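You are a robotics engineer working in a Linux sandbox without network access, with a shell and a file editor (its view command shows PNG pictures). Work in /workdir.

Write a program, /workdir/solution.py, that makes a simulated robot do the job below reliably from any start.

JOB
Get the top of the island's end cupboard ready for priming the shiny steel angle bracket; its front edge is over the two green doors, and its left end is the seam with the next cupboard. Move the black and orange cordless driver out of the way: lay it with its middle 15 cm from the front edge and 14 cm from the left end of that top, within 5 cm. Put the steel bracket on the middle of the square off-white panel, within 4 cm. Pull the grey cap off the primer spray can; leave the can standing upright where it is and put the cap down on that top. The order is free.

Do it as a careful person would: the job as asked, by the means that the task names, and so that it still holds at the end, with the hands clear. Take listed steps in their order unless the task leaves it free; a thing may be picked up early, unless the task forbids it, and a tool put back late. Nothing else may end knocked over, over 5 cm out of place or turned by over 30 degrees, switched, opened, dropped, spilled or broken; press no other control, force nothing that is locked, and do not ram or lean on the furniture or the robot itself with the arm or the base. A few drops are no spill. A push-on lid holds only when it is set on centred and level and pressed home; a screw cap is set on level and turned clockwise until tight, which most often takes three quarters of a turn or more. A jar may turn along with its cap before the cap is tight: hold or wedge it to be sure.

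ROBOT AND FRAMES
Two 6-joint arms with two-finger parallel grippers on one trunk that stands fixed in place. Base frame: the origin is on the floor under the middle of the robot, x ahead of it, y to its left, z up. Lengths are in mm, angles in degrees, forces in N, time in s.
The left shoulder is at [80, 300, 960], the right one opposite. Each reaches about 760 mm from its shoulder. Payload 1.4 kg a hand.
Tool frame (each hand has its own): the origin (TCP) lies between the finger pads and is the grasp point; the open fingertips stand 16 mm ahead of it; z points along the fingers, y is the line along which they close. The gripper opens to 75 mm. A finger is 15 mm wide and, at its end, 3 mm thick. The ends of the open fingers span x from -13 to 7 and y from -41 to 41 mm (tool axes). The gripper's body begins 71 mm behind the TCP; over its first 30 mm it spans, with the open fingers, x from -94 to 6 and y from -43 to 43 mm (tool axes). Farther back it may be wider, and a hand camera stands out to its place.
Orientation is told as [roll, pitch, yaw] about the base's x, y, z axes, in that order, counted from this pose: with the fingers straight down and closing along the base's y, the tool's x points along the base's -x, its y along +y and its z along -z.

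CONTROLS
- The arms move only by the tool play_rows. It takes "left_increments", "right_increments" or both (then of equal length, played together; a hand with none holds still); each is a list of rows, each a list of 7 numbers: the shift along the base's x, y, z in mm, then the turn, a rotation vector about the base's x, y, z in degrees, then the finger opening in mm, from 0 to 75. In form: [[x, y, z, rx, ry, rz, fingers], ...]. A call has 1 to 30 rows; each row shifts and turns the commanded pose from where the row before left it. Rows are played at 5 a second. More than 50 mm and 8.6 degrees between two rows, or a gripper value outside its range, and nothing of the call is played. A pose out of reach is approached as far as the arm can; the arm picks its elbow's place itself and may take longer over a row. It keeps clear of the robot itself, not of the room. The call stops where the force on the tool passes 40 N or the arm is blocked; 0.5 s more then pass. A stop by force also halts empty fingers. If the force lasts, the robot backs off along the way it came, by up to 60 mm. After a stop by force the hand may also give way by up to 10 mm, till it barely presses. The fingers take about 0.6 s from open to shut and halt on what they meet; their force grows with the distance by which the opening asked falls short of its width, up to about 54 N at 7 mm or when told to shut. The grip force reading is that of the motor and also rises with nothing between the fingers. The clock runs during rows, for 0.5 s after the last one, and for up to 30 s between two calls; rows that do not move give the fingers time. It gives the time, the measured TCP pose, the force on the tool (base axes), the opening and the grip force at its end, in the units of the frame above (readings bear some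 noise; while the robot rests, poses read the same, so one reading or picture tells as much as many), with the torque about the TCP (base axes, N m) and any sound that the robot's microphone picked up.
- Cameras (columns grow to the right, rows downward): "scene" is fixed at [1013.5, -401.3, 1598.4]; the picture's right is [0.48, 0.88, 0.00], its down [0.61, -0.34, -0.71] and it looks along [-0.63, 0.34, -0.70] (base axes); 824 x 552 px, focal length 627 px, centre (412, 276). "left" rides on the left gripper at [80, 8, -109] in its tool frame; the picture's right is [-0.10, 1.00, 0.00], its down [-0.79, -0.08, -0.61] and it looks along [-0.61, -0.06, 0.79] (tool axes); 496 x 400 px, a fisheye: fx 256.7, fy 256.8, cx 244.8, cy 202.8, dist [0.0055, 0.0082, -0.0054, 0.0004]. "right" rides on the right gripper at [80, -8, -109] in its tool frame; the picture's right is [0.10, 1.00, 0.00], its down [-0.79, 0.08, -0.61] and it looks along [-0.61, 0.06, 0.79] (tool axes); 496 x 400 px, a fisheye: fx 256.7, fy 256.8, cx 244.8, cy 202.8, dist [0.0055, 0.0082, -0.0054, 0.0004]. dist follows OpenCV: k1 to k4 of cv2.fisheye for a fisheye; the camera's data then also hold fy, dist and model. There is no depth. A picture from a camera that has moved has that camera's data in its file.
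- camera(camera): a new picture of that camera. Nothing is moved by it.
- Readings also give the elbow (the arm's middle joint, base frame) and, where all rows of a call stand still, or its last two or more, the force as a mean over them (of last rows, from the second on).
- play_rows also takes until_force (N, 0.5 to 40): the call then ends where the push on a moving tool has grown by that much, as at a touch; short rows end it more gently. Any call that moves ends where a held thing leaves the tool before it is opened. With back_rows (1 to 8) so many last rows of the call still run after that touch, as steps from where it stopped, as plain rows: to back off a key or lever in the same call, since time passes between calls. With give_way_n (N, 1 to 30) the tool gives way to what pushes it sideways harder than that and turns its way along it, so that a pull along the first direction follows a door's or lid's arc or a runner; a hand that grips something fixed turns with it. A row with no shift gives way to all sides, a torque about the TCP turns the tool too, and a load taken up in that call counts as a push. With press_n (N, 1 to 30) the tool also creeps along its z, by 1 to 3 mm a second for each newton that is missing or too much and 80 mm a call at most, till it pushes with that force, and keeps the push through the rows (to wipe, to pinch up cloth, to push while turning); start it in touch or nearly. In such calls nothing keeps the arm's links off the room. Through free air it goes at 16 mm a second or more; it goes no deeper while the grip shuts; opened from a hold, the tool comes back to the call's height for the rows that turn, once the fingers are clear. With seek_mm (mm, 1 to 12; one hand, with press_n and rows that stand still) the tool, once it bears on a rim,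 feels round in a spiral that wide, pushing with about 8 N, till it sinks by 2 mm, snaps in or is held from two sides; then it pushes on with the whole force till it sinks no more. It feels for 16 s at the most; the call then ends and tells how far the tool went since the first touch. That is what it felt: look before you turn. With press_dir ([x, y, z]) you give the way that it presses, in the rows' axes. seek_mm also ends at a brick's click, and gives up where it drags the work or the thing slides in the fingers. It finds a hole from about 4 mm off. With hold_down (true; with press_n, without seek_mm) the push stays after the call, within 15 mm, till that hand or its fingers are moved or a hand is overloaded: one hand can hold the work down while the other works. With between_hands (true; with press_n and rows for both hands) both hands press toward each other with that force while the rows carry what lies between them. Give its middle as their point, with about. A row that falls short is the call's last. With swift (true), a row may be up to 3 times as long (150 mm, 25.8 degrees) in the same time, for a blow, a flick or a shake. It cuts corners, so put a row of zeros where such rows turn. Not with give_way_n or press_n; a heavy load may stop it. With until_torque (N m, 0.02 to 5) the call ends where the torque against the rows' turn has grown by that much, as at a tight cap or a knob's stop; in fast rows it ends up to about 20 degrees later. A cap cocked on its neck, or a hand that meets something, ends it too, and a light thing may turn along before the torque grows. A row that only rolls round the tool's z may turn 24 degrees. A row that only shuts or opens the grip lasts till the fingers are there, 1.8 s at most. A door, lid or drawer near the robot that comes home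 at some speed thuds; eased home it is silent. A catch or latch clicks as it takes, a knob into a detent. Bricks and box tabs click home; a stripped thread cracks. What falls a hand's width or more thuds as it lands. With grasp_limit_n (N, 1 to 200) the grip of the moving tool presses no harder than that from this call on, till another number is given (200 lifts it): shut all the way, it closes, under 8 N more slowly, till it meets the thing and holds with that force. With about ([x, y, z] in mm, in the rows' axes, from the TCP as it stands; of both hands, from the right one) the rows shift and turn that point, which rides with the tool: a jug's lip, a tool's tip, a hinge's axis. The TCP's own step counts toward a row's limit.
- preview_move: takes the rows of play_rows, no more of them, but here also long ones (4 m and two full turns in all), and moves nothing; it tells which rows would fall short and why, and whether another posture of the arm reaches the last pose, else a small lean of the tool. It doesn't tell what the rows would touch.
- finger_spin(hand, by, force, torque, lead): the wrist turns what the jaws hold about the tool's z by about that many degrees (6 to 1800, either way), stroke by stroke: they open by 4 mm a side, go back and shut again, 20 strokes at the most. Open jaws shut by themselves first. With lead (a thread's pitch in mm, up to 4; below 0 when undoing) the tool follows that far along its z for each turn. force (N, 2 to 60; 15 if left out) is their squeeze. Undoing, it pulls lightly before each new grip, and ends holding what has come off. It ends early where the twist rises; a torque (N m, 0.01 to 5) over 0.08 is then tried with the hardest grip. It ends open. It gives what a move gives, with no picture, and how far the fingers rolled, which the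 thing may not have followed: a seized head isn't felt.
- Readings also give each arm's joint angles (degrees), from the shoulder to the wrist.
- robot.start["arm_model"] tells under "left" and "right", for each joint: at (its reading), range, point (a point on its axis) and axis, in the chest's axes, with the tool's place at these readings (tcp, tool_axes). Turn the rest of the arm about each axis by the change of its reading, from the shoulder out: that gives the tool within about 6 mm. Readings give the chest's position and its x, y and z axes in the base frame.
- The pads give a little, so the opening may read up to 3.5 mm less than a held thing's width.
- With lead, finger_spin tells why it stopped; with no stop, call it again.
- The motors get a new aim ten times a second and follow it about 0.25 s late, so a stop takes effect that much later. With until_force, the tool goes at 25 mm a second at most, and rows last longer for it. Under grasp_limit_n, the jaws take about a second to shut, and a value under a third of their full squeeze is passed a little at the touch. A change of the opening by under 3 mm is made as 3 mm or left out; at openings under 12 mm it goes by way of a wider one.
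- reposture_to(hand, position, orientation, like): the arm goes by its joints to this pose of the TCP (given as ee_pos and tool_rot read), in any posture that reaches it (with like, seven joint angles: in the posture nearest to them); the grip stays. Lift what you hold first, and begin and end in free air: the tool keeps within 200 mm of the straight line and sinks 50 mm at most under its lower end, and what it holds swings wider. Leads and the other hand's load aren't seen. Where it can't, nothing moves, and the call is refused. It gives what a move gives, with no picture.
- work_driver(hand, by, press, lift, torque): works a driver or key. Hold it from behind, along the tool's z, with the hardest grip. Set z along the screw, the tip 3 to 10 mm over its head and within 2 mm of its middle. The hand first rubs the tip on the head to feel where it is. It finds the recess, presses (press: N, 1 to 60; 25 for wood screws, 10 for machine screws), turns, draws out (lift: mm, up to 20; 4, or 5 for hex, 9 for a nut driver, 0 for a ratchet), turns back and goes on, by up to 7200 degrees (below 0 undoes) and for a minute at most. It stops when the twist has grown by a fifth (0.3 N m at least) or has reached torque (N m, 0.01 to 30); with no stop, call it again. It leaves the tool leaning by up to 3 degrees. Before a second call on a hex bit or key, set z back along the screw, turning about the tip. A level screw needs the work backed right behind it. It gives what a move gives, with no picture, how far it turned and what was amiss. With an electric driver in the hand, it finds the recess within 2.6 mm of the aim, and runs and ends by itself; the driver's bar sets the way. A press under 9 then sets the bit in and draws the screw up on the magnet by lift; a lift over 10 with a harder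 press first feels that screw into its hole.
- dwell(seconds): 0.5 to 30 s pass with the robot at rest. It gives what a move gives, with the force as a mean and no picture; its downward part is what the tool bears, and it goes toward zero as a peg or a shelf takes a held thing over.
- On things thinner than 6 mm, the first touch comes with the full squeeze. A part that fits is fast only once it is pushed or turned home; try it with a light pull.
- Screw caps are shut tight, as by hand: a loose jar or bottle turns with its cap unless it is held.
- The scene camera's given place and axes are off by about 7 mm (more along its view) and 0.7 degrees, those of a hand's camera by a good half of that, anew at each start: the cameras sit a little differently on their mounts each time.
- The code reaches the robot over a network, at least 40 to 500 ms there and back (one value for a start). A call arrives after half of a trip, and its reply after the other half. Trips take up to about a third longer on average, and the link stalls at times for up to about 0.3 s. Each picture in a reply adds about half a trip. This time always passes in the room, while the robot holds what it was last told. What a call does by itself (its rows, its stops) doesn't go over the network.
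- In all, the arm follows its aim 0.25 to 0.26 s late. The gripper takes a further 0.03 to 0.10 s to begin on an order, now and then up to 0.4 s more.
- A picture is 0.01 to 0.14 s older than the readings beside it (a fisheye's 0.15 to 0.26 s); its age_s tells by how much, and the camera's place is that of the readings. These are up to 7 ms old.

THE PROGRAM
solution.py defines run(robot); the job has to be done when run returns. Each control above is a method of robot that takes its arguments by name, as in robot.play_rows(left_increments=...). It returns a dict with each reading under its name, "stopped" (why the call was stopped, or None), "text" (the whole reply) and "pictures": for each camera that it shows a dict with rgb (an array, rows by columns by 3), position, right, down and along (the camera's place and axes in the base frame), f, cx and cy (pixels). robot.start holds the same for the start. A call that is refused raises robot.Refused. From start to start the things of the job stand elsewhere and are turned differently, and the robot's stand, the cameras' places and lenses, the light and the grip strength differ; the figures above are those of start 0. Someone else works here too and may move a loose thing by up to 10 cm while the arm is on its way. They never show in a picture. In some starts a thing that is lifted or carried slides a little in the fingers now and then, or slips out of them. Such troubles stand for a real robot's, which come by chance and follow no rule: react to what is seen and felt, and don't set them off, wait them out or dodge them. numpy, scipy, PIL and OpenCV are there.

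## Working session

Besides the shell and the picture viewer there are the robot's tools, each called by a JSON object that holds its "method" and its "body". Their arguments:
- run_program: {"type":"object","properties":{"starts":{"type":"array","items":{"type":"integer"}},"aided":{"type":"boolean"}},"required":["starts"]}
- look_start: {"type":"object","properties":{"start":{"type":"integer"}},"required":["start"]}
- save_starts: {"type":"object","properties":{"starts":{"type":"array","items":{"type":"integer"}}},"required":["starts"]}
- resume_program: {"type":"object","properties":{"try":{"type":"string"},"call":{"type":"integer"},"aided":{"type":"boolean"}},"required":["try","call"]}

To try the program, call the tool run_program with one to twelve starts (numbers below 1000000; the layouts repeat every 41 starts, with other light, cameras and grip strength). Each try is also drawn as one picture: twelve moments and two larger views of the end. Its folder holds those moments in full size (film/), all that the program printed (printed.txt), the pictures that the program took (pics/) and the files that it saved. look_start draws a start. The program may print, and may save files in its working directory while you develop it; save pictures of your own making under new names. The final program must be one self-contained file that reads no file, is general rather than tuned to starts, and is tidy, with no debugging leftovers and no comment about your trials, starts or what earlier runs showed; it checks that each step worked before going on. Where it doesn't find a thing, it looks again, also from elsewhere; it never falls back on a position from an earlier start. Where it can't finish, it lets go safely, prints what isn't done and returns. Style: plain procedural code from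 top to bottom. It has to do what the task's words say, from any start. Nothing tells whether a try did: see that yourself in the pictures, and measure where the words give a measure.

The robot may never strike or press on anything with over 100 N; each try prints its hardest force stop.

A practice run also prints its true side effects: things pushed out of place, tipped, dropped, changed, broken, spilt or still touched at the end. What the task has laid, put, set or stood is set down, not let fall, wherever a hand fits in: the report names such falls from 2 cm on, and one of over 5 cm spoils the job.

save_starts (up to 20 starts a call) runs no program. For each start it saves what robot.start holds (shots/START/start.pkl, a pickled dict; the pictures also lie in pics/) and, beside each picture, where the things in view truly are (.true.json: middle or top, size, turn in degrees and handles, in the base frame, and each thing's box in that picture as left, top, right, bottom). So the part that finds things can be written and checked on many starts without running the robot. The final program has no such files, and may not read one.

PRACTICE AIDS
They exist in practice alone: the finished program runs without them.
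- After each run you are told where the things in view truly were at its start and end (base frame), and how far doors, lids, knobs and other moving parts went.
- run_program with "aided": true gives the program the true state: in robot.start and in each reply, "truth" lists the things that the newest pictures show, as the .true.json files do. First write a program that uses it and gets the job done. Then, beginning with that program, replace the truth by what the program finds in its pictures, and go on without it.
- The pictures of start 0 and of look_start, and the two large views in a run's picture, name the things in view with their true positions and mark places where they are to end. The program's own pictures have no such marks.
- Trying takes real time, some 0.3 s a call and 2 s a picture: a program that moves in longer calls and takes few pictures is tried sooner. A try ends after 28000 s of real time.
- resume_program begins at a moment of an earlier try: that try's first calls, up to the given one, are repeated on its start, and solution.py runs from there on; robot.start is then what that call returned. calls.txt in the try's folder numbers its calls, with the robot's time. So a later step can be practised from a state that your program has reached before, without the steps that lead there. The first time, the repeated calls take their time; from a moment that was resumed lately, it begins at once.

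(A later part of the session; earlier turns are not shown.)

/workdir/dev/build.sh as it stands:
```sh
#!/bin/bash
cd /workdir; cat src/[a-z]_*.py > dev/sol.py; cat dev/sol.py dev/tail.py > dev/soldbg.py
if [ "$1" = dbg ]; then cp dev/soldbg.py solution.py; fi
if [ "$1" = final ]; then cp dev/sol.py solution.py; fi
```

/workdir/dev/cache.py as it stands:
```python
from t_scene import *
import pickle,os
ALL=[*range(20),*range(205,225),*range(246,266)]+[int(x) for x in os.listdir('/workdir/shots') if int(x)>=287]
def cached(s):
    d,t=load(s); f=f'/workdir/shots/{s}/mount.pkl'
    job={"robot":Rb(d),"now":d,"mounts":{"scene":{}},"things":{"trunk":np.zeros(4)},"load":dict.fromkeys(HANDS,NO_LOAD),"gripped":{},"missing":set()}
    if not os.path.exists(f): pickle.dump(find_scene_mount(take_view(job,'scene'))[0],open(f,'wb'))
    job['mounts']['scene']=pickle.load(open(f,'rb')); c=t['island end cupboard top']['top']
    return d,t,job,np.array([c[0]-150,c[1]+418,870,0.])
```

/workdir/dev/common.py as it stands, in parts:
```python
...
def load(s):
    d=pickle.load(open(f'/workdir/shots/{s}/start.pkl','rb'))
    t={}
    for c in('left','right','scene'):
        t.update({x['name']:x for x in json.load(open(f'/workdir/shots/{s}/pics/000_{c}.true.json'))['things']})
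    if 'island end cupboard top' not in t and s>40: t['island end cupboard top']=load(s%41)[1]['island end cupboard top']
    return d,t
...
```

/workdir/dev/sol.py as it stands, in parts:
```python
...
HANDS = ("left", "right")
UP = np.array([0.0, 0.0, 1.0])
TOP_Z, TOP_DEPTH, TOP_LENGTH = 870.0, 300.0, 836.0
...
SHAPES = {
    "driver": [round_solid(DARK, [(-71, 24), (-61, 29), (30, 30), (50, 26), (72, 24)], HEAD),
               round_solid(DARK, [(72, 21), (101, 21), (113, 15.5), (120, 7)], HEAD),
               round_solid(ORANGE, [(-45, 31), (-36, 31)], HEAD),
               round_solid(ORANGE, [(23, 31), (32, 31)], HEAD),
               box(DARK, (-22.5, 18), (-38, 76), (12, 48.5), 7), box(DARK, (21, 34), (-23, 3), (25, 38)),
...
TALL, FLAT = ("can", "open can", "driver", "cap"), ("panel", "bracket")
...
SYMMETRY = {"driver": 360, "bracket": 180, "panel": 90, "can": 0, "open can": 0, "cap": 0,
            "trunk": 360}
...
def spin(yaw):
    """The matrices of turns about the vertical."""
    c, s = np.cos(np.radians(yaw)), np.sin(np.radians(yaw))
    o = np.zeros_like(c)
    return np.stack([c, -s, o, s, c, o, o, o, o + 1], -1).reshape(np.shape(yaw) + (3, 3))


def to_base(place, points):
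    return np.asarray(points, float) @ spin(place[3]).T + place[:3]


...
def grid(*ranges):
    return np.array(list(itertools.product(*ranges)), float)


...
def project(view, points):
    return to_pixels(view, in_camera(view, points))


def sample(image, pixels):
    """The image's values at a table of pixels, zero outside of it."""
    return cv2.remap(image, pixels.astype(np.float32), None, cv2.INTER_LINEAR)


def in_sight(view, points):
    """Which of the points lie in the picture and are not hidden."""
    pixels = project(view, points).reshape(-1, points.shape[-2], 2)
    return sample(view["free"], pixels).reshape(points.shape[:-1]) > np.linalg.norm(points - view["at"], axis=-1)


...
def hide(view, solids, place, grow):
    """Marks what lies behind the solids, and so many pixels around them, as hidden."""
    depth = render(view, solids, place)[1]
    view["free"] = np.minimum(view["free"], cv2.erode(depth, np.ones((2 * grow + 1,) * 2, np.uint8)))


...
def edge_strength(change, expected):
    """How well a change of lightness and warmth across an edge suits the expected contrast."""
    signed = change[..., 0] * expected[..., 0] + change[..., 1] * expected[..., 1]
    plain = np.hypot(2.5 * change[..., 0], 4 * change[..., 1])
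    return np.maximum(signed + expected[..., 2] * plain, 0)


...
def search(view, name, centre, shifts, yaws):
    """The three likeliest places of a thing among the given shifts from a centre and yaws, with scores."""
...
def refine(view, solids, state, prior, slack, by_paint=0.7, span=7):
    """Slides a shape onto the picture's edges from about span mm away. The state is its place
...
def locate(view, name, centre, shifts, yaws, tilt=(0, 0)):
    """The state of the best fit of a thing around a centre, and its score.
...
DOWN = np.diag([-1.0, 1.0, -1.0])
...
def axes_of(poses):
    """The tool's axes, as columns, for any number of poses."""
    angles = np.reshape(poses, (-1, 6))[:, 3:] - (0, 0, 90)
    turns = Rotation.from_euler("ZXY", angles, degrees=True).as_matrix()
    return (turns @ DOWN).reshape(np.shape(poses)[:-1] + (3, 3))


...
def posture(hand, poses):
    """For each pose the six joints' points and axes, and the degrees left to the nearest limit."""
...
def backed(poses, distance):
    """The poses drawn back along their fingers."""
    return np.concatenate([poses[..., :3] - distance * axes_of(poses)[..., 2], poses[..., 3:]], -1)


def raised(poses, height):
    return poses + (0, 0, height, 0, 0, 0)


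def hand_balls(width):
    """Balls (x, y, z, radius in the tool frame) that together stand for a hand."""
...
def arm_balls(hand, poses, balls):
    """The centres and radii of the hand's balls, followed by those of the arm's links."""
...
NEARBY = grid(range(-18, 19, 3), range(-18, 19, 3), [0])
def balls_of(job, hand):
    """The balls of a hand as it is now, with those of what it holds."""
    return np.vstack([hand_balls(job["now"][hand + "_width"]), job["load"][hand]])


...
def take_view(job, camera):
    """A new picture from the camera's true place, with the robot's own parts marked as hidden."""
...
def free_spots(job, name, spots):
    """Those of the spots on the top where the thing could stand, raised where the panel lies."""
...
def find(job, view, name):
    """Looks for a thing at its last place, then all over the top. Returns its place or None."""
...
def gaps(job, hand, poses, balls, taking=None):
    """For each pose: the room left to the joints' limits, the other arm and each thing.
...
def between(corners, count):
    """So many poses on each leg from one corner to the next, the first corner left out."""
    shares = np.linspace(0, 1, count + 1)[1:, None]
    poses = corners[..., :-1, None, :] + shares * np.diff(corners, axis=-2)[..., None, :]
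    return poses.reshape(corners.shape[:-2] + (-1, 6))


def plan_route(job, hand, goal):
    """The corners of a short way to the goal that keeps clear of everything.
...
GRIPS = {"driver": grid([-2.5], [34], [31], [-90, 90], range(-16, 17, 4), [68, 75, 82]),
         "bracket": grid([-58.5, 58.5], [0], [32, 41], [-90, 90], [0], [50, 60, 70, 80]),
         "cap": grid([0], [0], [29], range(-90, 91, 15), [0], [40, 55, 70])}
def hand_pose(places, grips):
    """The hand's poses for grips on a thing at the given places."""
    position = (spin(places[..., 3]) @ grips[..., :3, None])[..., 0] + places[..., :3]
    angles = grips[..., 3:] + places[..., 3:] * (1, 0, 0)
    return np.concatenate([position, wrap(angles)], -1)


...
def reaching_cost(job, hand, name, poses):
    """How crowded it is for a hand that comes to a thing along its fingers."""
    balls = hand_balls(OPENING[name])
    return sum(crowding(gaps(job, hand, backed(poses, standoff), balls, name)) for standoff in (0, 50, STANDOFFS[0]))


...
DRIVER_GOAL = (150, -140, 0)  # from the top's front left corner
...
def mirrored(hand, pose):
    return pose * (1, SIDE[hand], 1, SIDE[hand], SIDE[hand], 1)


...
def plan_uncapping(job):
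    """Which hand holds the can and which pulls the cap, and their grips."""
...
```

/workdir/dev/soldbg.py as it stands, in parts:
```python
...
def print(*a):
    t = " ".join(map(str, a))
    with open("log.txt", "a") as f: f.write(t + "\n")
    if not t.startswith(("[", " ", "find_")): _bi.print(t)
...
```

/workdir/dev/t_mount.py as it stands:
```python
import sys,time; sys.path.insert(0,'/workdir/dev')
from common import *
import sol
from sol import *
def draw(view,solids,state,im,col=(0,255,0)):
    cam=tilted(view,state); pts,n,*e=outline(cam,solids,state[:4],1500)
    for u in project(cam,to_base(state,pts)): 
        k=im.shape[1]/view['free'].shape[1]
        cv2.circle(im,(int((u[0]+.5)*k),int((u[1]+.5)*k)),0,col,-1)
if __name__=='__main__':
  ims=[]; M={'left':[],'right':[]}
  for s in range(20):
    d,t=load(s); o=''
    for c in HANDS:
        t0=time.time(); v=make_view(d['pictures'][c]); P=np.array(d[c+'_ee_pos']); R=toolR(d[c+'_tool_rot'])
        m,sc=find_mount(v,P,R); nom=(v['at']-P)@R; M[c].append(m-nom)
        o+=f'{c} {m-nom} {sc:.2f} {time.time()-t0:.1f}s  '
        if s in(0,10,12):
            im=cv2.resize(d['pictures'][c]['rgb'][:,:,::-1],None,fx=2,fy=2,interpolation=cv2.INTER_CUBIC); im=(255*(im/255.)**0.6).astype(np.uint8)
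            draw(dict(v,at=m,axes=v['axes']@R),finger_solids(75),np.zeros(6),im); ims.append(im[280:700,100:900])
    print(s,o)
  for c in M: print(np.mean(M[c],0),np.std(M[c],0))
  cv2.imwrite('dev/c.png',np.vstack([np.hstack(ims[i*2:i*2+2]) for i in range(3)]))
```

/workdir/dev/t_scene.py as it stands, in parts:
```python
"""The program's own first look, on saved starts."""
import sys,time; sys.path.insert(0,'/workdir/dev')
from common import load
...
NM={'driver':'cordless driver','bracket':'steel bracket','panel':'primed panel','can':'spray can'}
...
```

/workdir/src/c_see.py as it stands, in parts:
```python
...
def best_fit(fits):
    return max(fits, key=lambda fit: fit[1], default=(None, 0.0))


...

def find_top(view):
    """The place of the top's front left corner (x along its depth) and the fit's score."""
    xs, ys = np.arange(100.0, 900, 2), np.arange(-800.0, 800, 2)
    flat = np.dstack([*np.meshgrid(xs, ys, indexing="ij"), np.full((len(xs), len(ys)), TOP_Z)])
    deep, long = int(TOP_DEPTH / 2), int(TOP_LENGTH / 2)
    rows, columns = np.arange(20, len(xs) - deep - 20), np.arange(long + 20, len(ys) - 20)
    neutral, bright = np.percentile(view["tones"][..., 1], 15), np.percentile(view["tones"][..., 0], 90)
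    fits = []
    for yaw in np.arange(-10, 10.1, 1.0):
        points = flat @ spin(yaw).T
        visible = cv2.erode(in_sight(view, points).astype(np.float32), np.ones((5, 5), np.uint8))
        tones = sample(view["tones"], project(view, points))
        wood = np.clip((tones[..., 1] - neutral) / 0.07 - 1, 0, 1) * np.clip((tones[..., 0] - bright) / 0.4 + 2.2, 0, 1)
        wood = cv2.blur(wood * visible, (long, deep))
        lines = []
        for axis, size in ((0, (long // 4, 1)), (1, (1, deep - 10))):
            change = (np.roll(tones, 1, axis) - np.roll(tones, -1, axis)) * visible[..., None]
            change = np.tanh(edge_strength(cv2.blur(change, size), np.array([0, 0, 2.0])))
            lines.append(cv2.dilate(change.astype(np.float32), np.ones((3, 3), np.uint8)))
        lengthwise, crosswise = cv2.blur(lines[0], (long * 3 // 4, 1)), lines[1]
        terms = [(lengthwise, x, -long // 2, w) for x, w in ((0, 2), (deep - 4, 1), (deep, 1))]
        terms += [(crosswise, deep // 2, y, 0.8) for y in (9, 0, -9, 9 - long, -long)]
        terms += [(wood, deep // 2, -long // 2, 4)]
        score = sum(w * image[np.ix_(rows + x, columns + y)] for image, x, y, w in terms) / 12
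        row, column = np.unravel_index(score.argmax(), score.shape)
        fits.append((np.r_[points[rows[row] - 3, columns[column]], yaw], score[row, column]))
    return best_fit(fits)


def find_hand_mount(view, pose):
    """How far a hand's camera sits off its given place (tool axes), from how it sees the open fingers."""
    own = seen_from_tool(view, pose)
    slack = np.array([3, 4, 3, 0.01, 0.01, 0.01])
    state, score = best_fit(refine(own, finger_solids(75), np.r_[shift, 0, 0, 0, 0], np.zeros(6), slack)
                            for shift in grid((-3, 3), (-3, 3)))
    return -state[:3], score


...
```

```bash
cd /workdir && cat > dev/t_top3.py <<'EOF'
from cache import *
import pickle
def maps(view,yaw=0):
    xs, ys = np.arange(100.0, 900, 2), np.arange(-1100.0, 1000, 2)
    flat = np.dstack([*np.meshgrid(xs, ys, indexing="ij"), np.full((len(xs), len(ys)), TOP_Z)])
    neutral, bright = np.percentile(view["tones"][..., 1], 15), np.percentile(view["tones"][..., 0], 90)
    points = flat @ spin(yaw).T
    visible = cv2.erode(in_sight(view, points).astype(np.float32), np.ones((5, 5), np.uint8))
    tones = sample(view["tones"], project(view, points))
    return xs,ys,visible.astype(np.uint8),tones.astype(np.float16),neutral,bright
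if __name__=='__main__':
    D={}
    for s in sorted(ALL):
        d,t,job,top=cached(s); v=take_view(job,'scene'); D[s]=(top,np.array(d['pictures']['scene']['position']),maps(v))
    pickle.dump(D,open('/tmp/topmaps.pkl','wb'))
    print(sorted({(tuple(D[s][0][:2]),s%41) for s in D}))
EOF
time OMP_NUM_THREADS=1 python3 dev/t_top3.py | sed 's/np.float64//g'
```

```text
[(((300.0), (325.0)), 7), (((300.0), (325.0)), 15), (((300.0), (325.0)), 19), (((300.0), (375.0)), 0), (((300.0), (375.0)), 1), (((300.0), (375.0)), 4), (((300.0), (375.0)), 6), (((300.0), (375.0)), 8), (((300.0), (375.0)), 9), (((300.0), (375.0)), 10), (((300.0), (375.0)), 17), (((300.0), (425.0)), 2), (((300.0), (425.0)), 3), (((300.0), (425.0)), 5), (((300.0), (425.0)), 11), (((300.0), (425.0)), 16), (((350.0), (325.0)), 12), (((350.0), (375.0)), 13), (((350.0), (375.0)), 14), (((350.0), (375.0)), 18)]
real	0m28.809s
user	0m25.780s
sys	0m2.312s
```

```bash
cd /workdir && cat > dev/t_top4.py <<'EOF'
import sys; sys.path.insert(0,'/workdir/dev')
import pickle, numpy as np, cv2
from sol import edge_strength
D=pickle.load(open('/tmp/topmaps.pkl','rb')); deep,long=150,418
def terms(s,clip=0.06,gain=6):
    top,cam,(xs,ys,visible,tones,neutral,bright)=D[s]; visible=visible.astype(np.float32); tones=tones.astype(np.float32)
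    wood = np.clip((tones[..., 1] - neutral) / 0.07 - 1, 0, 1) * np.clip((tones[..., 0] - bright) / 0.4 + 2.2, 0, 1)
    wood = cv2.blur((wood * visible).astype(np.float32), (long, deep))/(0.3+0.7*cv2.blur(visible,(long,deep))); lines=[]
    for axis, size, short in ((0, (long // 4, 1),(7,1)), (1, (1, deep - 10),(1,7))):
        change = np.roll(tones, 1, axis) - np.roll(tones, -1, axis)
        if axis: 
            change = cv2.blur(np.clip(cv2.blur(change,short),-clip,clip) * visible[..., None], size)/(0.3+0.7*cv2.blur(visible,size))[...,None]
            change = np.tanh(edge_strength(change, np.array([0, 0, gain]))**2)
        else: change = np.tanh(edge_strength(cv2.blur(change* visible[..., None], size), np.array([0, 0, 2.0])))
        lines.append(cv2.dilate(change.astype(np.float32), np.ones((3, 3), np.uint8)))
    lengthwise, crosswise = cv2.blur(lines[0], (long * 3 // 4, 1)), lines[1]
    rows, columns = np.arange(20, len(xs) - deep - 20), np.arange(long + 80, len(ys) - 20)
    T = [(lengthwise, x, -long // 2) for x in (0,deep-4,deep)]+[(crosswise, deep // 2, y) for y in (9, 0, -9, 9 - long, -long)]
    T += [(wood, deep//2,-long//2),(np.minimum(wood/0.55,1),deep//2,-long//2)]+[(lines[0],x,-long-65) for x in (0,deep-4,deep)]
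    return np.array([im[np.ix_(rows+x,columns+y)] for im,x,y in T]),xs[rows-3]-top[0],ys[columns]-top[1],ys[columns]-418
if __name__=='__main__':
    np.set_printoptions(precision=2,suppress=True,linewidth=200)
    W={'old':[2,1,1,.8,.8,.8,.8,.8,4,0,0,0,0],'sat':[2,1,1,.8,.8,.8,.8,.8,0,4,0,0,0],'end':[2,1,1,.8,.8,.8,.8,.8,0,4,-1,-.5,-.5],'end2':[2,1,1,.8,.8,.8,.8,.8,0,4,-1.5,0,0],
       'end3':[2,1,1,.8,.8,.8,.8,.8,2,2,-1,-.5,-.5],'end4':[2,1,1,1,.6,1,1,1,0,4,-1,-.5,-.5]}
    R={k:[] for k in W}; F=[]
    for s in D:
        T,dx,dy,mid=terms(s)
        tr=T[:,np.abs(dx)<7][:,:,np.abs(dy)<7].reshape(len(T),-1); F.append(tr[:,(np.array(W['end'])@tr).argmax()])
        for k,w in W.items():
            S=np.tensordot(w,T,1)/12; ok=(np.abs(dx)<11)[:,None]&(np.abs(dy)<11); mi=(np.abs(dx)<11)[:,None]&(np.abs(dy)<40)&~ok; xo=(np.abs(dx)>=11)[:,None]&(np.abs(dy)<40); far=~ok&~mi&~xo
            i,j=np.unravel_index(S.argmax(),S.shape)
            P=S-0.15*(mid/400)**2
            R[k].append((S[ok].max()-S[mi].max(),S[ok].max()-S[xo].max(),S[ok].max()-S[far].max(),P[ok].max()-P[far].max(),dx[i],dy[j],S.max()))
    print(np.mean(F,0)); print(np.percentile(F,5,0))
    for k in W:
        M=np.array(R[k]); print(k,'err',M[:,4:6].mean(0),M[:,4:6].std(0),'score',M[:,6].min(),M[:,6].mean())
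        for j,n in enumerate(('near','xoff','far','farP')): o=np.argsort(M[:,j])[:7]; print('   ',n,np.array(list(D))[o],M[o,j])
EOF
time OMP_NUM_THREADS=1 python3 dev/t_top4.py
```

```text
[0.95 0.8  0.84 0.83 0.88 0.8  0.88 0.82 0.56 0.98 0.06 0.02 0.02]
[0.86 0.52 0.6  0.37 0.53 0.44 0.11 0.21 0.48 0.88 0.01 0.   0.  ]
old err [ 1.96 61.12] [  3.16 159.  ] score 0.5731682876745859 0.7693892213195797
    near [  6 334 346 221 340 248 258] [-0.    0.    0.    0.01  0.02  0.03  0.03]
    xoff [264 334 301 346   7 263 288] [0.02 0.04 0.05 0.05 0.05 0.05 0.06]
    far [215 338 295 288 206 263  10] [-0.06 -0.06 -0.05 -0.03 -0.02 -0.02 -0.02]
    farP [334 215 338 295 329 344 224] [0.07 0.11 0.11 0.12 0.14 0.14 0.14]
sat err [1.86 4.14] [ 3.13 47.19] score 0.7107216815153757 0.9045624558537189
    near [  6 346 334 221 340 248 258] [0.   0.   0.   0.01 0.02 0.03 0.03]
    xoff [264 334 346 301   7 263 206] [0.02 0.04 0.05 0.05 0.05 0.05 0.06]
    far [295 215 334 338  11 305 288] [-0.02  0.02  0.02  0.03  0.04  0.05  0.05]
    farP [334 215 248 329 256 338 344] [0.06 0.14 0.14 0.14 0.14 0.15 0.15]
end err [ 2.12 -0.62] [3.27 2.68] score 0.7093914290890098 0.8977864405416962
    near [346 334 221   6 340 248 258] [-0.01  0.    0.01  0.01  0.02  0.03  0.03]
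    xoff [264 346 334 301 263   7 206] [0.02 0.03 0.04 0.05 0.05 0.05 0.06]
    far [334 295 215 256 329 338 248] [0.06 0.08 0.13 0.13 0.14 0.14 0.14]
    farP [334 215 256 329 338 344 295] [0.06 0.13 0.13 0.14 0.14 0.15 0.16]
end2 err [ 1.94 -0.58] [3.19 2.52] score 0.7105885749721589 0.897257835948956
    near [346 334 221   6 340 248 258] [0.   0.   0.01 0.01 0.02 0.03 0.03]
    xoff [264 334 346 301 263 328   7] [0.02 0.04 0.05 0.05 0.05 0.05 0.05]
    far [334 295 248   2 288 215 256] [0.04 0.06 0.09 0.1  0.11 0.13 0.13]
    farP [334 215 256 248 329   2 338] [0.06 0.13 0.13 0.14 0.14 0.14 0.14]
end3 err [ 2.12 -0.62] [3.24 2.68] score 0.6406147321686149 0.8285911649120584
    near [346 334 221   6 340 248 258] [-0.01  0.    0.01  0.01  0.02  0.03  0.03]
    xoff [264 346 334 301 263   7 206] [0.02 0.03 0.04 0.05 0.05 0.05 0.06]
    far [334 295 215 288 338 305 263] [0.06 0.07 0.11 0.12 0.12 0.12 0.13]
    farP [334 256 215 329 344 338   2] [0.06 0.13 0.14 0.14 0.14 0.15 0.16]
end4 err [ 1.98 -0.62] [3.24 2.68] score 0.7289285839224856 0.9389309212105873
    near [346 334   6 221 340 248 258] [-0.01  0.    0.01  0.01  0.01  0.02  0.03]
    xoff [264 346 334 301 263   7 206] [0.02 0.03 0.04 0.05 0.05 0.05 0.06]
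    far [334 295 215 256 338 344 329] [0.07 0.11 0.13 0.13 0.14 0.15 0.16]
    farP [334 215 256 338 344 329 221] [0.07 0.13 0.14 0.15 0.15 0.16 0.17]
real	0m5.011s
user	0m4.678s
sys	0m0.256s
```

```bash
cd /workdir && python3 - <<'EOF'
import re
p='src/c_see.py'; s=open(p).read()
a=s.index('def find_top(view):'); b=s.index('def find_hand_mount')
s=s[:a]+'''def find_top(view):
    """The place of the top's front left corner (x along its depth) and the fit's score.
    Seen from above it is a strip of wood with a seam at its left, whose edges stop at its right end."""
    xs, ys = np.arange(100.0, 900, 2), np.arange(-1000.0, 800, 2)
    flat = np.dstack([*np.meshgrid(xs, ys, indexing="ij"), np.full((len(xs), len(ys)), TOP_Z)])
    deep, long = int(TOP_DEPTH / 2), int(TOP_LENGTH / 2)
    rows, columns = np.arange(20, len(xs) - deep - 20), np.arange(long + 80, len(ys) - 20)
    neutral, bright = np.percentile(view["tones"][..., 1], 15), np.percentile(view["tones"][..., 0], 90)
    fits, square = [], np.ones((3, 3), np.uint8)
    for yaw in np.arange(-10, 10.1, 1.0):
        points = flat @ spin(yaw).T
        visible = cv2.erode(in_sight(view, points).astype(np.float32), square, iterations=2)[..., None]
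        tones = sample(view["tones"], project(view, points))
        wood = np.clip((tones[..., 1:] - neutral) / 0.07 - 1, 0, 1)
        wood *= np.clip((tones[..., :1] - bright) / 0.4 + 2.2, 0, 1)
        wood = np.minimum(visible_mean(wood, visible, (long, deep))[..., 0] / 0.55, 1)
        front, side = (np.roll(tones, 1, axis) - np.roll(tones, -1, axis) for axis in (0, 1))
        front = cv2.blur(front * visible, (long // 4, 1))
        side = visible_mean(np.clip(cv2.blur(side, (1, 7)), -0.06, 0.06), visible, (1, deep - 10))
        stretch = cv2.dilate(np.tanh(edge_strength(front, np.float32([0, 0, 2]))), square)
        crosswise = cv2.dilate(np.tanh(edge_strength(side, np.float32([0, 0, 6])) ** 2), square)
        lengthwise, edges = cv2.blur(stretch, (long * 3 // 4, 1)), ((0, 2), (deep - 4, 1), (deep, 1))
        terms = [(wood, deep // 2, -long // 2, 4)] + [(lengthwise, x, -long // 2, w) for x, w in edges]
        terms += [(stretch, x, -long - 65, -w / 2) for x, w in edges]
        terms += [(crosswise, deep // 2, y, 0.8) for y in (9, 0, -9, 9 - long, -long)]
        score = sum(w * image[np.ix_(rows + x, columns + y)] for image, x, y, w in terms) / 12
        row, column = np.unravel_index(score.argmax(), score.shape)
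        fits.append((np.r_[points[rows[row] - 4, columns[column]], yaw], score[row, column]))
    return best_fit(fits)


def visible_mean(image, visible, size):
    """The image's means over windows of a size, which count less where much is hidden."""
    return np.atleast_3d(cv2.blur(image * visible, size)) / np.atleast_3d(0.3 + 0.7 * cv2.blur(visible, size))


'''+s[b:]
open(p,'w').write(s)
EOF
dev/build.sh; cat > dev/t_top5.py <<'EOF'
from cache import *
import time
E=[]
for s in sorted(ALL)[int(sys.argv[1])::2]:
    d,t,job,top=cached(s); v=take_view(job,'scene'); t0=time.process_time(); p,sc=find_top(v); e=to_base(p,DRIVER_GOAL)-to_base(top,DRIVER_GOAL)
    E.append((s,e[0],e[1],p[3],sc,time.process_time()-t0))
E=np.array(E); np.set_printoptions(precision=2); print(E[:,1:].mean(0),E[:,1:].std(0),E[:,4].min()); print(E[np.argsort(-np.hypot(E[:,1],E[:,2]))[:6]])
EOF
(OMP_NUM_THREADS=1 python3 dev/t_top5.py 0 & OMP_NUM_THREADS=1 python3 dev/t_top5.py 1; wait)
```

```text
[-0.18 -0.95  0.02  0.88  1.57] [3.62 3.58 0.32 0.06 0.07] 0.7199087738990784
[[346.    -6.   -13.     0.     0.77   1.69]
 [334.     1.98 -10.85  -1.     0.72   1.47]
 [258.     0.    -9.     0.     0.82   1.54]
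 [246.     8.15  -0.96  -1.     0.93   1.58]
 [  8.     8.    -1.     0.     0.94   1.52]
 [221.    -6.    -5.     0.     0.89   1.63]]
[ 0.4  -0.3   0.    0.91  1.59] [2.86 1.46 0.28 0.04 0.07] 0.7632160186767578
[[304.    -6.01  -1.22   1.     0.81   1.56]
 [212.     6.     1.     0.     0.94   1.53]
 [292.     6.    -1.     0.     0.97   1.54]
 [302.     6.     1.     0.     0.9    1.63]
 [298.    -4.     3.     0.     0.96   1.54]
 [  9.     4.     3.     0.     0.94   1.55]]
```

```bash
cd /workdir && cat > dev/t_paint.py <<'EOF'
from cache import *
np.set_printoptions(precision=2)
R=[]
for s in sorted(ALL):
    d,t,job,top=cached(s); job['things']['top']=top; v=take_view(job,'scene')
    p=t['primed panel']; place=np.r_[p['centre'][:2],870,p['yaw']]
    pts=to_base(place,grid(range(-80,81,10),range(-80,81,10),[18]))
    tones=sample(v['tones'],project(v,pts)[None])[0,in_sight(v,pts)]
    st,sc=locate(v,'panel',place[:3],NEARBY,[place[3]])
    R.append((s,*np.median(tones,0),sc,np.linalg.norm(st[:2]-place[:2]),len(tones)/289))
R=np.array(R)
for k,n in((1,'light'),(2,'warm'),(3,'score')):
    o=np.argsort(R[:,k]); print(n); print(R[o[:7]]); 
    if k<3: print(R[o[-5:]])
EOF
OMP_NUM_THREADS=1 python3 dev/t_paint.py
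```

```text
light
[[346.     0.16  -0.09   0.68   6.65   1.  ]
 [208.     0.16  -0.12   0.88   1.5    1.  ]
 [  7.     0.17  -0.13   0.82   2.88   1.  ]
 [302.     0.17  -0.11   0.63   4.89   1.  ]
 [337.     0.19  -0.13   0.93   3.83   1.  ]
 [345.     0.19  -0.12   0.9    1.83   1.  ]
 [331.     0.19  -0.13   0.88   2.9    1.  ]]
[[260.     0.34  -0.14   0.82   0.64   1.  ]
 [259.     0.35  -0.15   0.85   3.31   1.  ]
 [ 12.     0.36  -0.14   0.83   1.89   1.  ]
 [341.     0.37  -0.15   0.93   1.75   1.  ]
 [218.     0.38  -0.15   0.97   3.07   1.  ]]
warm
[[ 10.     0.27  -0.2    0.93   3.25   1.  ]
 [262.     0.25  -0.19   0.88   0.84   1.  ]
 [342.     0.26  -0.16   0.85   1.95   1.  ]
 [341.     0.37  -0.15   0.93   1.75   1.  ]
 [259.     0.35  -0.15   0.85   3.31   1.  ]
 [217.     0.32  -0.15   0.87   1.92   1.  ]
 [218.     0.38  -0.15   0.97   3.07   1.  ]]
[[343.     0.2   -0.11   0.88   1.56   1.  ]
 [302.     0.17  -0.11   0.63   4.89   1.  ]
 [334.     0.22  -0.11   0.61   9.24   0.92]
 [221.     0.21  -0.1    0.57  11.11   1.  ]
 [346.     0.16  -0.09   0.68   6.65   1.  ]]
score
[[221.     0.21  -0.1    0.57  11.11   1.  ]
 [334.     0.22  -0.11   0.61   9.24   0.92]
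 [258.     0.28  -0.12   0.63   2.62   1.  ]
 [302.     0.17  -0.11   0.63   4.89   1.  ]
 [329.     0.22  -0.12   0.65   3.03   1.  ]
 [  4.     0.25  -0.13   0.66   3.41   1.  ]
 [346.     0.16  -0.09   0.68   6.65   1.  ]]
```

```bash
cd /workdir && cat > dev/t_pz.py <<'EOF'
from cache import *
from t_mount import draw
ims=[]
for s in map(int,sys.argv[1:]):
    d,t,job,top=cached(s); job['things']['top']=top; v=take_view(job,'scene')
    p=t['primed panel']; place=np.r_[p['centre'][:2],870,p['yaw']]
    st,sc=locate(v,'panel',place[:3],NEARBY,[place[3]])
    im=d['pictures']['scene']['rgb'][:,:,::-1].copy(); o=im.copy(); draw(v,SHAPES['panel'],st,im,(255,0,255))
    c=project(v,place[:3]).astype(int); x=np.clip(c[0]-130,0,824-260); y=np.clip(c[1]-120,0,552-240)
    ims.append(np.vstack([cv2.resize(k[y:y+240,x:x+260],None,fx=1.5,fy=1.5) for k in (o,im)])); print(s,st-np.r_[place,0,0],sc)
cv2.imwrite('dev/c.png',np.hstack(ims))
EOF
OMP_NUM_THREADS=1 python3 dev/t_pz.py 221 334 302 329 346
```

```text
221 [-6. 10. -0. -1.  0. -0.] 0.5653534428305612
334 [-9. -1. -0. -1.  0. -0.] 0.6101861632482777
302 [ 3.  4. -0. -2. -0. -0.] 0.6334387124399075
329 [-1. -3. -0. -0. -0.  0.] 0.6500267201145379
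346 [-7. -1. -0. -1. -0. -0.] 0.6755506248889978
```

View /workdir/dev/c.png

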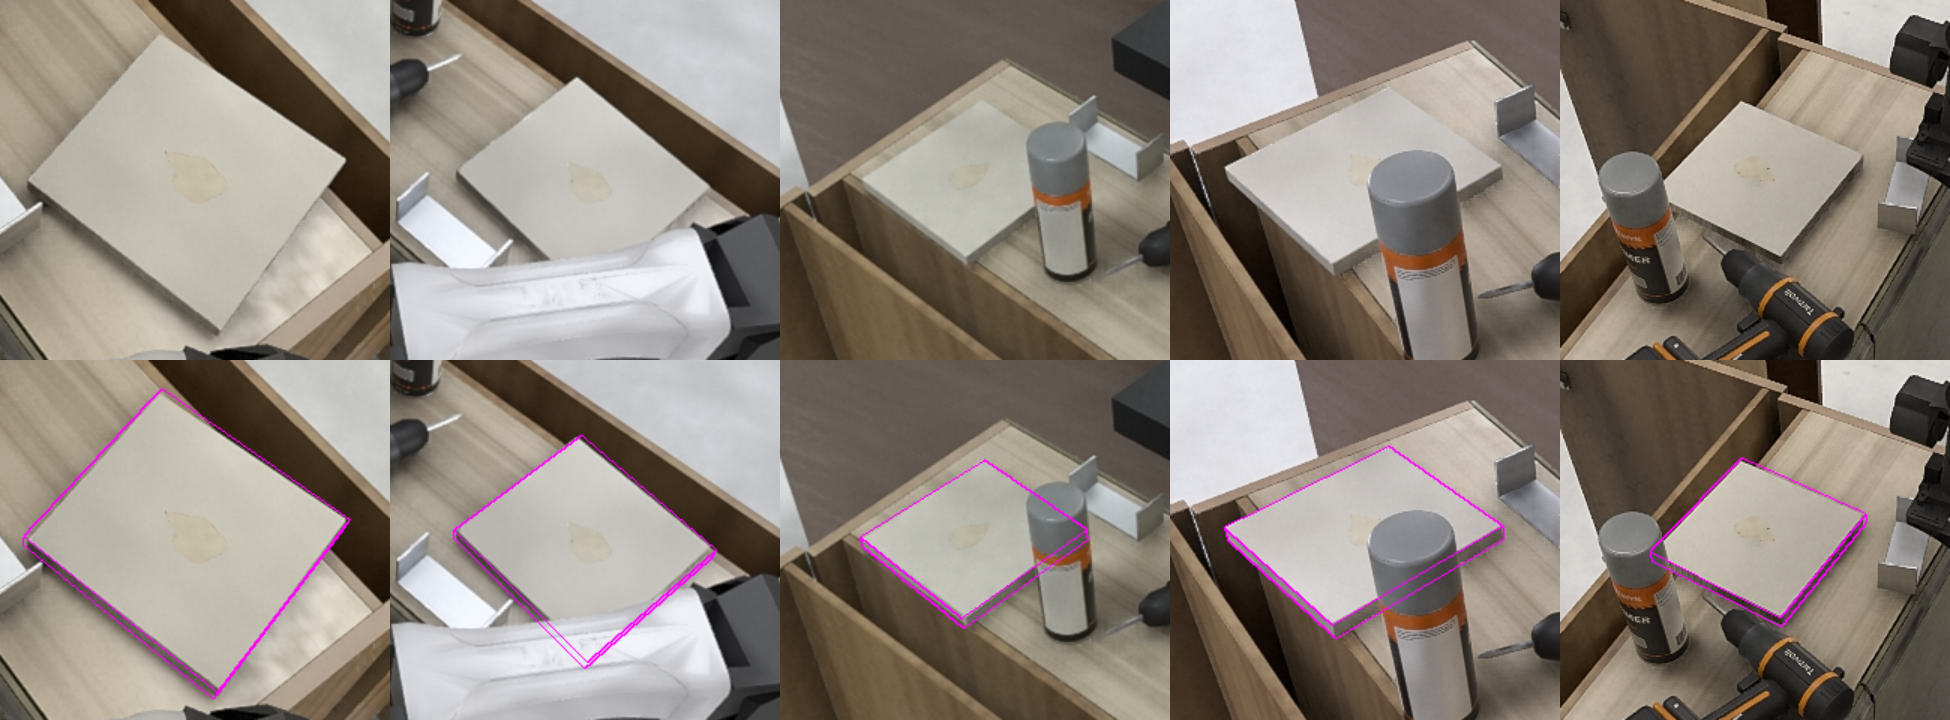

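```bash
cd /workdir && cat > dev/t_cal.py <<'EOF'
from cache import *
np.set_printoptions(precision=2)
print({tuple(cached(s)[1]['primed panel']['size']) for s in ALL})
R=[]
for s in sorted(ALL):
    d,t,job,top=cached(s); job['things']['top']=top; row=[s]
    p=t['primed panel']; place=np.r_[p['centre'][:2],870,p['yaw']]
    m=job['mounts']['scene']; given=np.array(d['pictures']['scene']['position'])
    for mm in (m,{}):
        job['mounts']['scene']=mm; v=take_view(job,'scene')
        st,sc=locate(v,'panel',place[:3],grid(range(-30,31,3),range(-30,31,3),[0]),[place[3]])
        st2,sc2=refine(v,SHAPES['panel'],st,st,np.array([300,300,15,300,.01,.01]))
        row+=[sc,sc2,st2[2]-870]
    R.append(row+list(m['at']-given)+list(given))
R=np.array(R); print(R[np.argsort(R[:,1])[:12]]); print(R[:,1:10].mean(0),R[:,1:10].std(0))
EOF
OMP_NUM_THREADS=1 python3 dev/t_cal.py
```

```text
{(200.0, 200.0, 18.0)}
[[  221.       0.59     0.68   -18.67     0.69     0.68     1.11     0.54    10.2     -1.89   100.6   -481.2   1793.3 ]
 [  334.       0.61     0.72   -26.18     0.68     0.73   -11.26    17.86     0.12    -1.29   -31.9   -463.8   1781.2 ]
 [  258.       0.63     0.66   -12.43     0.62     0.6      9.8      4.95   -14.09   -11.49   315.4    763.1   2000.3 ]
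 [  302.       0.63     0.63    -3.07     0.64     0.59   -13.61     9.19    -2.42     1.72  1113.7    523.2   1881.2 ]
 [  329.       0.65     0.62    -4.1      0.6      0.62   -14.78    -9.7    -11.49    -0.48   816.5    557.9   1579.5 ]
 [    4.       0.66     0.63    -2.11     0.6      0.64   -14.6      9.48     7.93     2.44   781.6    460.2   1693.5 ]
 [  346.       0.68     0.7    -22.33     0.68     0.69    -3.42     0.83   -11.31    -5.26   107.3    476.1   1754.  ]
 [   19.       0.73     0.73    -2.1      0.75     0.72    -6.13    -3.02    16.11    -3.92   887.7  -1073.6   1683.2 ]
 [  344.       0.73     0.74    -6.93     0.72     0.72    -5.43    11.16    13.41    -4.97   -58.5   -705.5   2025.4 ]
 [  304.       0.74     0.74     0.9      0.75     0.74     1.62    -9.23    -1.67    -0.82   714.8    425.3   1755.9 ]
 [  263.       0.75     0.75    -3.3      0.74     0.73    -7.77     8.68    -8.43     1.28   903.6   -638.4   1516.4 ]
 [   15.       0.77     0.75    -1.35     0.66     0.77    24.31    -6.67    -7.43    -7.87   751.3    338.8   1774.  ]]
[ 0.85  0.86 -3.96  0.85  0.86 -2.75  0.53 -0.22 -1.4 ] [0.08 0.08 5.55 0.09 0.08 8.01 5.97 7.11 3.35]
```

```bash
cd /workdir && cat > dev/t_false.py <<'EOF'
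"""true score, error and the best false score of every thing, with a given z slack for the scene camera"""
from cache import *
import pickle
np.set_printoptions(precision=2)
ZS=float(sys.argv[1])
def loc(view,name,centre,shifts,yaws):
    slack=np.array([300,300,ZS,300 if SYMMETRY[name] else .01,.01,.01]); out=[]
    for place,_ in search(view,name,centre,shifts,yaws):
        st,sc=refine(view,SHAPES[name],np.r_[place,0,0],np.r_[place,0,0],slack)
        mid=np.mean([p.mean(0) for _,p,_ in SHAPES[name]],0)[2]
        st[:3]+=(st[:3]+mid*UP-view['at'])*(place[2]-st[2])/(st[2]+mid-view['at'][2]); out.append((st,sc))
    return out
R={n:[] for n in NM}
for s in sorted(ALL)[20:]:
    d,t,job,top=cached(s); job['things']['top']=top; v=take_view(job,'scene')
    for n in ('can','driver','panel','bracket'):
        if NM[n] not in t: continue
        fits=[]
        for along in np.arange(0.125,1,0.25)*TOP_LENGTH:
            c=to_base(top,(150,-along,0)); spots=free_spots(job,n,c+grid(range(-156,157,6),range(-108,109,6),[0]))
            f=loc(v,n,c,spots-c,np.arange(0,SYMMETRY[n] or 1,10)); fits+=f; st,sc=best_fit(f)
            if sc>0.37: fits+=loc(v,n,st[:3],NEARBY,[st[3]])
        e=np.array([np.linalg.norm(f[0][:2]-t[NM[n]]['centre'][:2]) for f in fits]); sc=np.array([f[1] for f in fits]); ok=e<25
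        i=np.argmax(sc*ok); R[n].append((s,sc[i]*ok[i],e[i],(sc*~ok).max(),e[np.argmax(sc*~ok)]))
        job['things'][n]=fits[i][0][:4]
        if n in TALL: hide(v,SHAPES[n],job['things'][n],2)
for n in R:
    M=np.array(R[n]); print(ZS,n,'mean',M[:,1:4].mean(0),'low',M[np.argsort(M[:,1])[:5]][:,:2].tolist().__repr__()[:0],[(int(a),round(b,2)) for a,b in M[np.argsort(M[:,1])[:6]][:,:2].tolist()],'\n    false',[(int(a),round(b,2),int(c)) for a,b,c in M[np.argsort(-M[:,3])[:6]][:,[0,3,4]].tolist()],'\n    err',[(int(a),int(b)) for a,b in M[np.argsort(-M[:,2])[:6]][:,[0,2]].tolist()])
EOF
time (OMP_NUM_THREADS=1 python3 dev/t_false.py 0.01 > /tmp/a.txt & OMP_NUM_THREADS=1 python3 dev/t_false.py 8 > /tmp/b.txt; wait); cat /tmp/a.txt /tmp/b.txt
```

```text
Still running in the background as job /tmp/bash_jobs.1000/b058b38fc636 (pid 5719).
```

```bash
cd /workdir && cat > dev/t_park.py <<'EOF'
from cache import *
np.set_printoptions(precision=2)
P=np.array([[225,440,1060,30,0,65.],[210,190,1080,-35,0,65],[215,300,1050,0,0,80],[120,500,1060,65,0,70],[150,130,1060,-60,0,70]])
def hidden(eye,top,hand,pose):
    spots=to_base(top,grid(range(0,301,30),range(-830,1,30),[0])); rays=(spots-eye)/np.linalg.norm(spots-eye,axis=1,keepdims=True)
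    c,r=arm_balls(hand,mirrored(hand,pose),hand_balls(75))
    return (np.linalg.norm(np.cross(rays[:,None],c-eye),axis=2)<r+8).any(1).mean()
print([posture('left',p)[2].round() for p in P])
R=[]
for s in sorted(ALL):
    d,t,job,top=cached(s); eye=job['mounts']['scene']['at']
    R.append([[hidden(eye,top,h,p) for p in P] for h in HANDS])
R=np.array(R)
for ks in ([0],[0,1],[0,1,2],[0,3],[0,1,3],[0,4],[3,4],[0,3,4]):
    m=R[:,:,ks].min(2).sum(1); print(ks,m.mean().round(3),np.sort(m)[-10:])
for i in np.argsort(-R[:,:,0].sum(1))[:10]: print(sorted(ALL)[i],cached(sorted(ALL)[i])[2]['mounts']['scene']['at'].round(),R[i,0],R[i,1])
print({tuple(np.round(cached(s)[0][h+'_ee_pos'],-1)) for s in ALL for h in HANDS})
EOF
OMP_NUM_THREADS=1 python3 dev/t_park.py | sed 's/np.float64//g'
```

```text
[(15.0), (8.0), (1.0), (10.0), (9.0)]
[0] 0.004 [0.   0.   0.   0.   0.01 0.01 0.02 0.05 0.15 0.17]
[0, 1] 0.004 [0.   0.   0.   0.   0.   0.01 0.02 0.05 0.15 0.17]
[0, 1, 2] 0.004 [0.   0.   0.   0.   0.   0.01 0.02 0.05 0.15 0.17]
[0, 3] 0.0 [0.   0.   0.   0.   0.   0.   0.   0.   0.   0.01]
[0, 1, 3] 0.0 [0.   0.   0.   0.   0.   0.   0.   0.   0.   0.01]
[0, 4] 0.002 [0.   0.   0.   0.   0.   0.   0.   0.01 0.05 0.11]
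[3, 4] 0.0 [0.   0.   0.   0.   0.   0.   0.   0.   0.   0.01]
[0, 3, 4] 0.0 [0.   0.   0.   0.   0.   0.   0.   0.   0.   0.01]
334 [ -14. -464. 1780.] [0.   0.   0.   0.   0.01] [0.17 0.23 0.26 0.01 0.11]
344 [ -47. -692. 2020.] [0.   0.01 0.   0.   0.01] [0.15 0.17 0.21 0.   0.05]
221 [ 101. -471. 1791.] [0. 0. 0. 0. 0.] [0.05 0.13 0.17 0.   0.01]
6 [ 236. -775. 2080.] [0. 0. 0. 0. 0.] [0.02 0.02 0.06 0.   0.  ]
248 [ 300. -723. 1633.] [0. 0. 0. 0. 0.] [0.01 0.   0.09 0.   0.  ]
346 [ 108.  465. 1749.] [0.01 0.08 0.13 0.   0.  ] [0. 0. 0. 0. 0.]
3 [ 601. -608. 1702.] [0. 0. 0. 0. 0.] [0. 0. 0. 0. 0.]
0 [1008. -404. 1594.] [0. 0. 0. 0. 0.] [0. 0. 0. 0. 0.]
8 [ 701. -914. 1910.] [0. 0. 0. 0. 0.] [0. 0. 0. 0. 0.]
9 [ 496. -597. 1767.] [0. 0. 0. 0. 0.] [0. 0. 0. 0. 0.]
{((310.0), (300.0), (1030.0)), ((300.0), (240.0), (1030.0)), ((240.0), (-460.0), (1040.0)), ((300.0), (-300.0), (880.0)), ((240.0), (-460.0), (1030.0)), ((310.0), (-300.0), (880.0)), ((230.0), (-460.0), (1030.0)), ((300.0), (250.0), (1030.0)), ((300.0), (300.0), (1030.0)), ((310.0), (300.0), (890.0)), ((310.0), (300.0), (880.0))}
```

```bash
cd /workdir && sed -i 's/^P=.*/P=np.array([[225,440,1060,30,0,65.],[170,485,1060,50,0,65],[150,495,1060,57,0,65],[120,505,1060,67,0,65],[90,510,1060,77,0,65]])/; s/for ks in (.*):/for ks in ([0],[1],[2],[3],[4]):/' dev/t_park.py && OMP_NUM_THREADS=1 python3 dev/t_park.py | head -12; cat /tmp/a.txt /tmp/b.txt
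```

```text
[np.float64(15.0), np.float64(15.0), np.float64(15.0), np.float64(15.0), np.float64(15.0)]
[0] 0.004 [0.   0.   0.   0.   0.01 0.01 0.02 0.05 0.15 0.17]
[1] 0.001 [0.   0.   0.   0.   0.   0.   0.   0.   0.05 0.05]
[2] 0.001 [0.   0.   0.   0.   0.   0.   0.   0.   0.02 0.03]
[3] 0.0 [0.   0.   0.   0.   0.   0.   0.   0.   0.   0.01]
[4] 0.0 [0. 0. 0. 0. 0. 0. 0. 0. 0. 0.]
334 [ -14. -464. 1780.] [0. 0. 0. 0. 0.] [0.17 0.05 0.03 0.01 0.  ]
344 [ -47. -692. 2020.] [0. 0. 0. 0. 0.] [0.15 0.05 0.02 0.   0.  ]
221 [ 101. -471. 1791.] [0. 0. 0. 0. 0.] [0.05 0.   0.   0.   0.  ]
6 [ 236. -775. 2080.] [0. 0. 0. 0. 0.] [0.02 0.   0.   0.   0.  ]
248 [ 300. -723. 1633.] [0. 0. 0. 0. 0.] [0.01 0.   0.   0.   0.  ]
346 [ 108.  465. 1749.] [0.01 0.   0.   0.   0.  ] [0. 0. 0. 0. 0.]
```

```bash
cd /workdir && cat > dev/t_route.py <<'EOF'
from cache import *
import time
np.set_printoptions(precision=0)
def setpose(job,hand,pose):
    job['now']=dict(job['now']); job['now'][hand+'_ee_pos']=pose[:3]; job['now'][hand+'_tool_rot']=Rotation.from_matrix(axes_of(pose)@DOWN).as_euler('xyz',degrees=True)
def truth_job(s):
    d,t,job,top=cached(s); job['things']['top']=top; job.update(random=np.random.default_rng(0),grips={},opening=dict.fromkeys(HANDS,75),near={})
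    v=take_view(job,'scene')
    for n in ('can','driver','panel','bracket'):
        p=t[NM[n]]; c=np.r_[p['centre'][:2],870]
        job['things'][n]=np.r_[c,p['yaw']] if n!='driver' else find(job,v,n)
    return d,t,job
if __name__=='__main__':
  for s in range(20):
    d,t,job0=truth_job(s); out=[]
    for park in (np.array([225,440,1060,30,0,65.]),np.array([120,505,1060,67,0,65.])):
        job=dict(job0); o=[]
        def test(hand,goal):
            try: r=plan_route(job,hand,goal); g=gaps(job,hand,between(r,25),balls_of(job,hand)).min(0); o.append('%d/%d'%(min(g[0],99),g[1:].min()))
            except RuntimeError: o.append('FAIL')
        for h in HANDS: test(h,mirrored(h,park)); setpose(job,h,mirrored(h,park))
        holder,hold,puller,pull=plan_uncapping(job); can=job['things']['can']
        test(holder,raised(backed(hand_pose(can,hold),105),12)); j2=job; job=dict(job); setpose(job,holder,hand_pose(can,hold)); test(puller,raised(backed(hand_pose(can,pull),105),12)); job=j2
        for n in ('driver','bracket'):
            c,h,g=min(((c,h,g) for h in HANDS for c,g in zip(reaching_cost(job,h,n,hand_pose(job['things'][n],GRIPS[n])),GRIPS[n])),key=lambda x:x[0])
            test(h,raised(backed(hand_pose(job['things'][n],g),105),12))
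        out.append(' '.join('%7s'%x for x in o))
    print(s,' | '.join(out),flush=True)
EOF
OMP_NUM_THREADS=1 timeout 550 python3 dev/t_route.py; cat /tmp/a.txt /tmp/b.txt
```

```text
0    2/64    1/64   34/43   75/63   31/64   74/63 |    2/64    1/64   34/43   69/63   31/64   32/62
1    3/64    2/64   35/33   71/64   27/64   75/41 |    3/64    2/64   35/33   64/64   27/64   75/36
2    6/64    2/64   34/45   75/62   27/55   75/58 |    6/64    2/64   34/45   54/62   27/55   71/49
3    3/64    2/64  -369/7 -1294/-8   27/55   75/55 |    3/64    2/64  -369/7 -1294/-3   27/55   74/50
4    2/64    2/64   60/30   74/64   29/64   31/64 |    3/64    2/64   60/31   67/64   29/64   31/57
5    0/64    2/64 -662/-9   76/42   27/55   75/64 |    0/64    2/64 -662/-9   35/42   27/55   75/59
6    3/64    2/64    2/43   75/63   25/64   31/64 |    3/64    2/64    2/43   63/63   25/64   31/64
7    3/64    2/64   62/45   75/62   73/64   75/58 |    3/64    2/64   62/45   68/62   48/64   73/52
8    3/64    2/64 -295/22   -5/57   34/64   31/64 |    3/64    2/64 -295/22   -5/57   34/64   31/64
9    6/64    2/64   58/31   -8/64   30/64   75/64 |    6/64    2/64   58/30   -8/64   30/64   62/45
10    2/64    2/64   50/45   76/62   39/64   75/56 |    2/64    2/64   50/45   69/62   39/64   73/50
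11    3/64    3/64 -583/26 -1177/-46   27/55   60/64 |    3/64    3/64 -583/26 -1177/-50   27/55   31/64
12   74/24   74/25   78/50   76/59   13/29   76/64 |   74/25   74/26   75/32   70/59   13/39   75/52
13   74/26   74/25 -1738/22 -640/-21   25/53   75/64 |   74/26   74/25 -1738/26 -640/-21   25/53   74/64
14   74/25   74/24 -1366/-9  -213/2   30/53   76/64 |   74/25   74/24 -1366/-9  -213/2   30/53   75/58
15    3/64    1/64   77/22   20/52   73/64   75/58 |    3/64    1/64   75/25   20/52   48/64   73/52
16    3/64    2/64 -1315/-9  -242/6   27/55   74/64 |    3/64    2/64 -1315/-9  -242/6   27/55   31/64
17    3/64    2/64   55/32   75/64   32/64   31/64 |    3/64    2/64   55/27   66/64   32/64   31/57
18   74/25   74/26 -519/26 -1379/-48   27/53   76/64 |   74/26   74/27 -519/26 -1379/-49   27/53   75/62
19    2/64    2/64 -728/-9 -195/14   73/64   75/64 |    2/64    2/64 -728/-9 -195/14   48/64   74/57
```

```bash
cd /workdir && sed -i "s/np.r_\[c,p\['yaw'\]\] if/np.r_[c,p['yaw']*(n!='can')] if/" dev/t_route.py && OMP_NUM_THREADS=1 timeout 550 python3 dev/t_route.py | cut -d'|' -f2; cat /tmp/a.txt /tmp/b.txt
```

```text
    2/64    1/64   34/43   64/62   31/64   32/62
    3/64    2/64   43/32   64/64   27/64   75/36
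    6/64    2/64    FAIL   74/62   27/55   71/49
    3/64    2/64   26/30   75/62   27/55   74/50
    3/64    2/64   39/25   42/63   29/64   31/57
    0/64    2/64   27/28   75/62   27/55   75/59
    3/64    2/64   66/45   -5/62   25/64   31/64
    3/64    2/64   63/38   68/64   48/64   73/52
    3/64    2/64   36/41   -1/62   34/64   31/64
    6/64    2/64   37/31   37/63   30/64   62/45
    2/64    2/64   74/31   72/64   39/64   73/50
    3/64    3/64   35/27   66/62   27/55   33/51
   74/25   74/26   76/33   69/62   13/39   75/52
   74/26   74/25   35/-5   74/63   25/53   74/64
   74/25   74/24   64/43   74/62   30/53   75/58
    3/64    1/64   55/31   24/64   48/64   73/52
    3/64    2/64   76/45   72/62   27/55   31/64
    3/64    2/64   55/27   66/64   32/64   31/57
   74/26   74/27   76/45   74/62   27/53   75/62
    2/64    2/64   76/29   70/64   48/64   74/57
```

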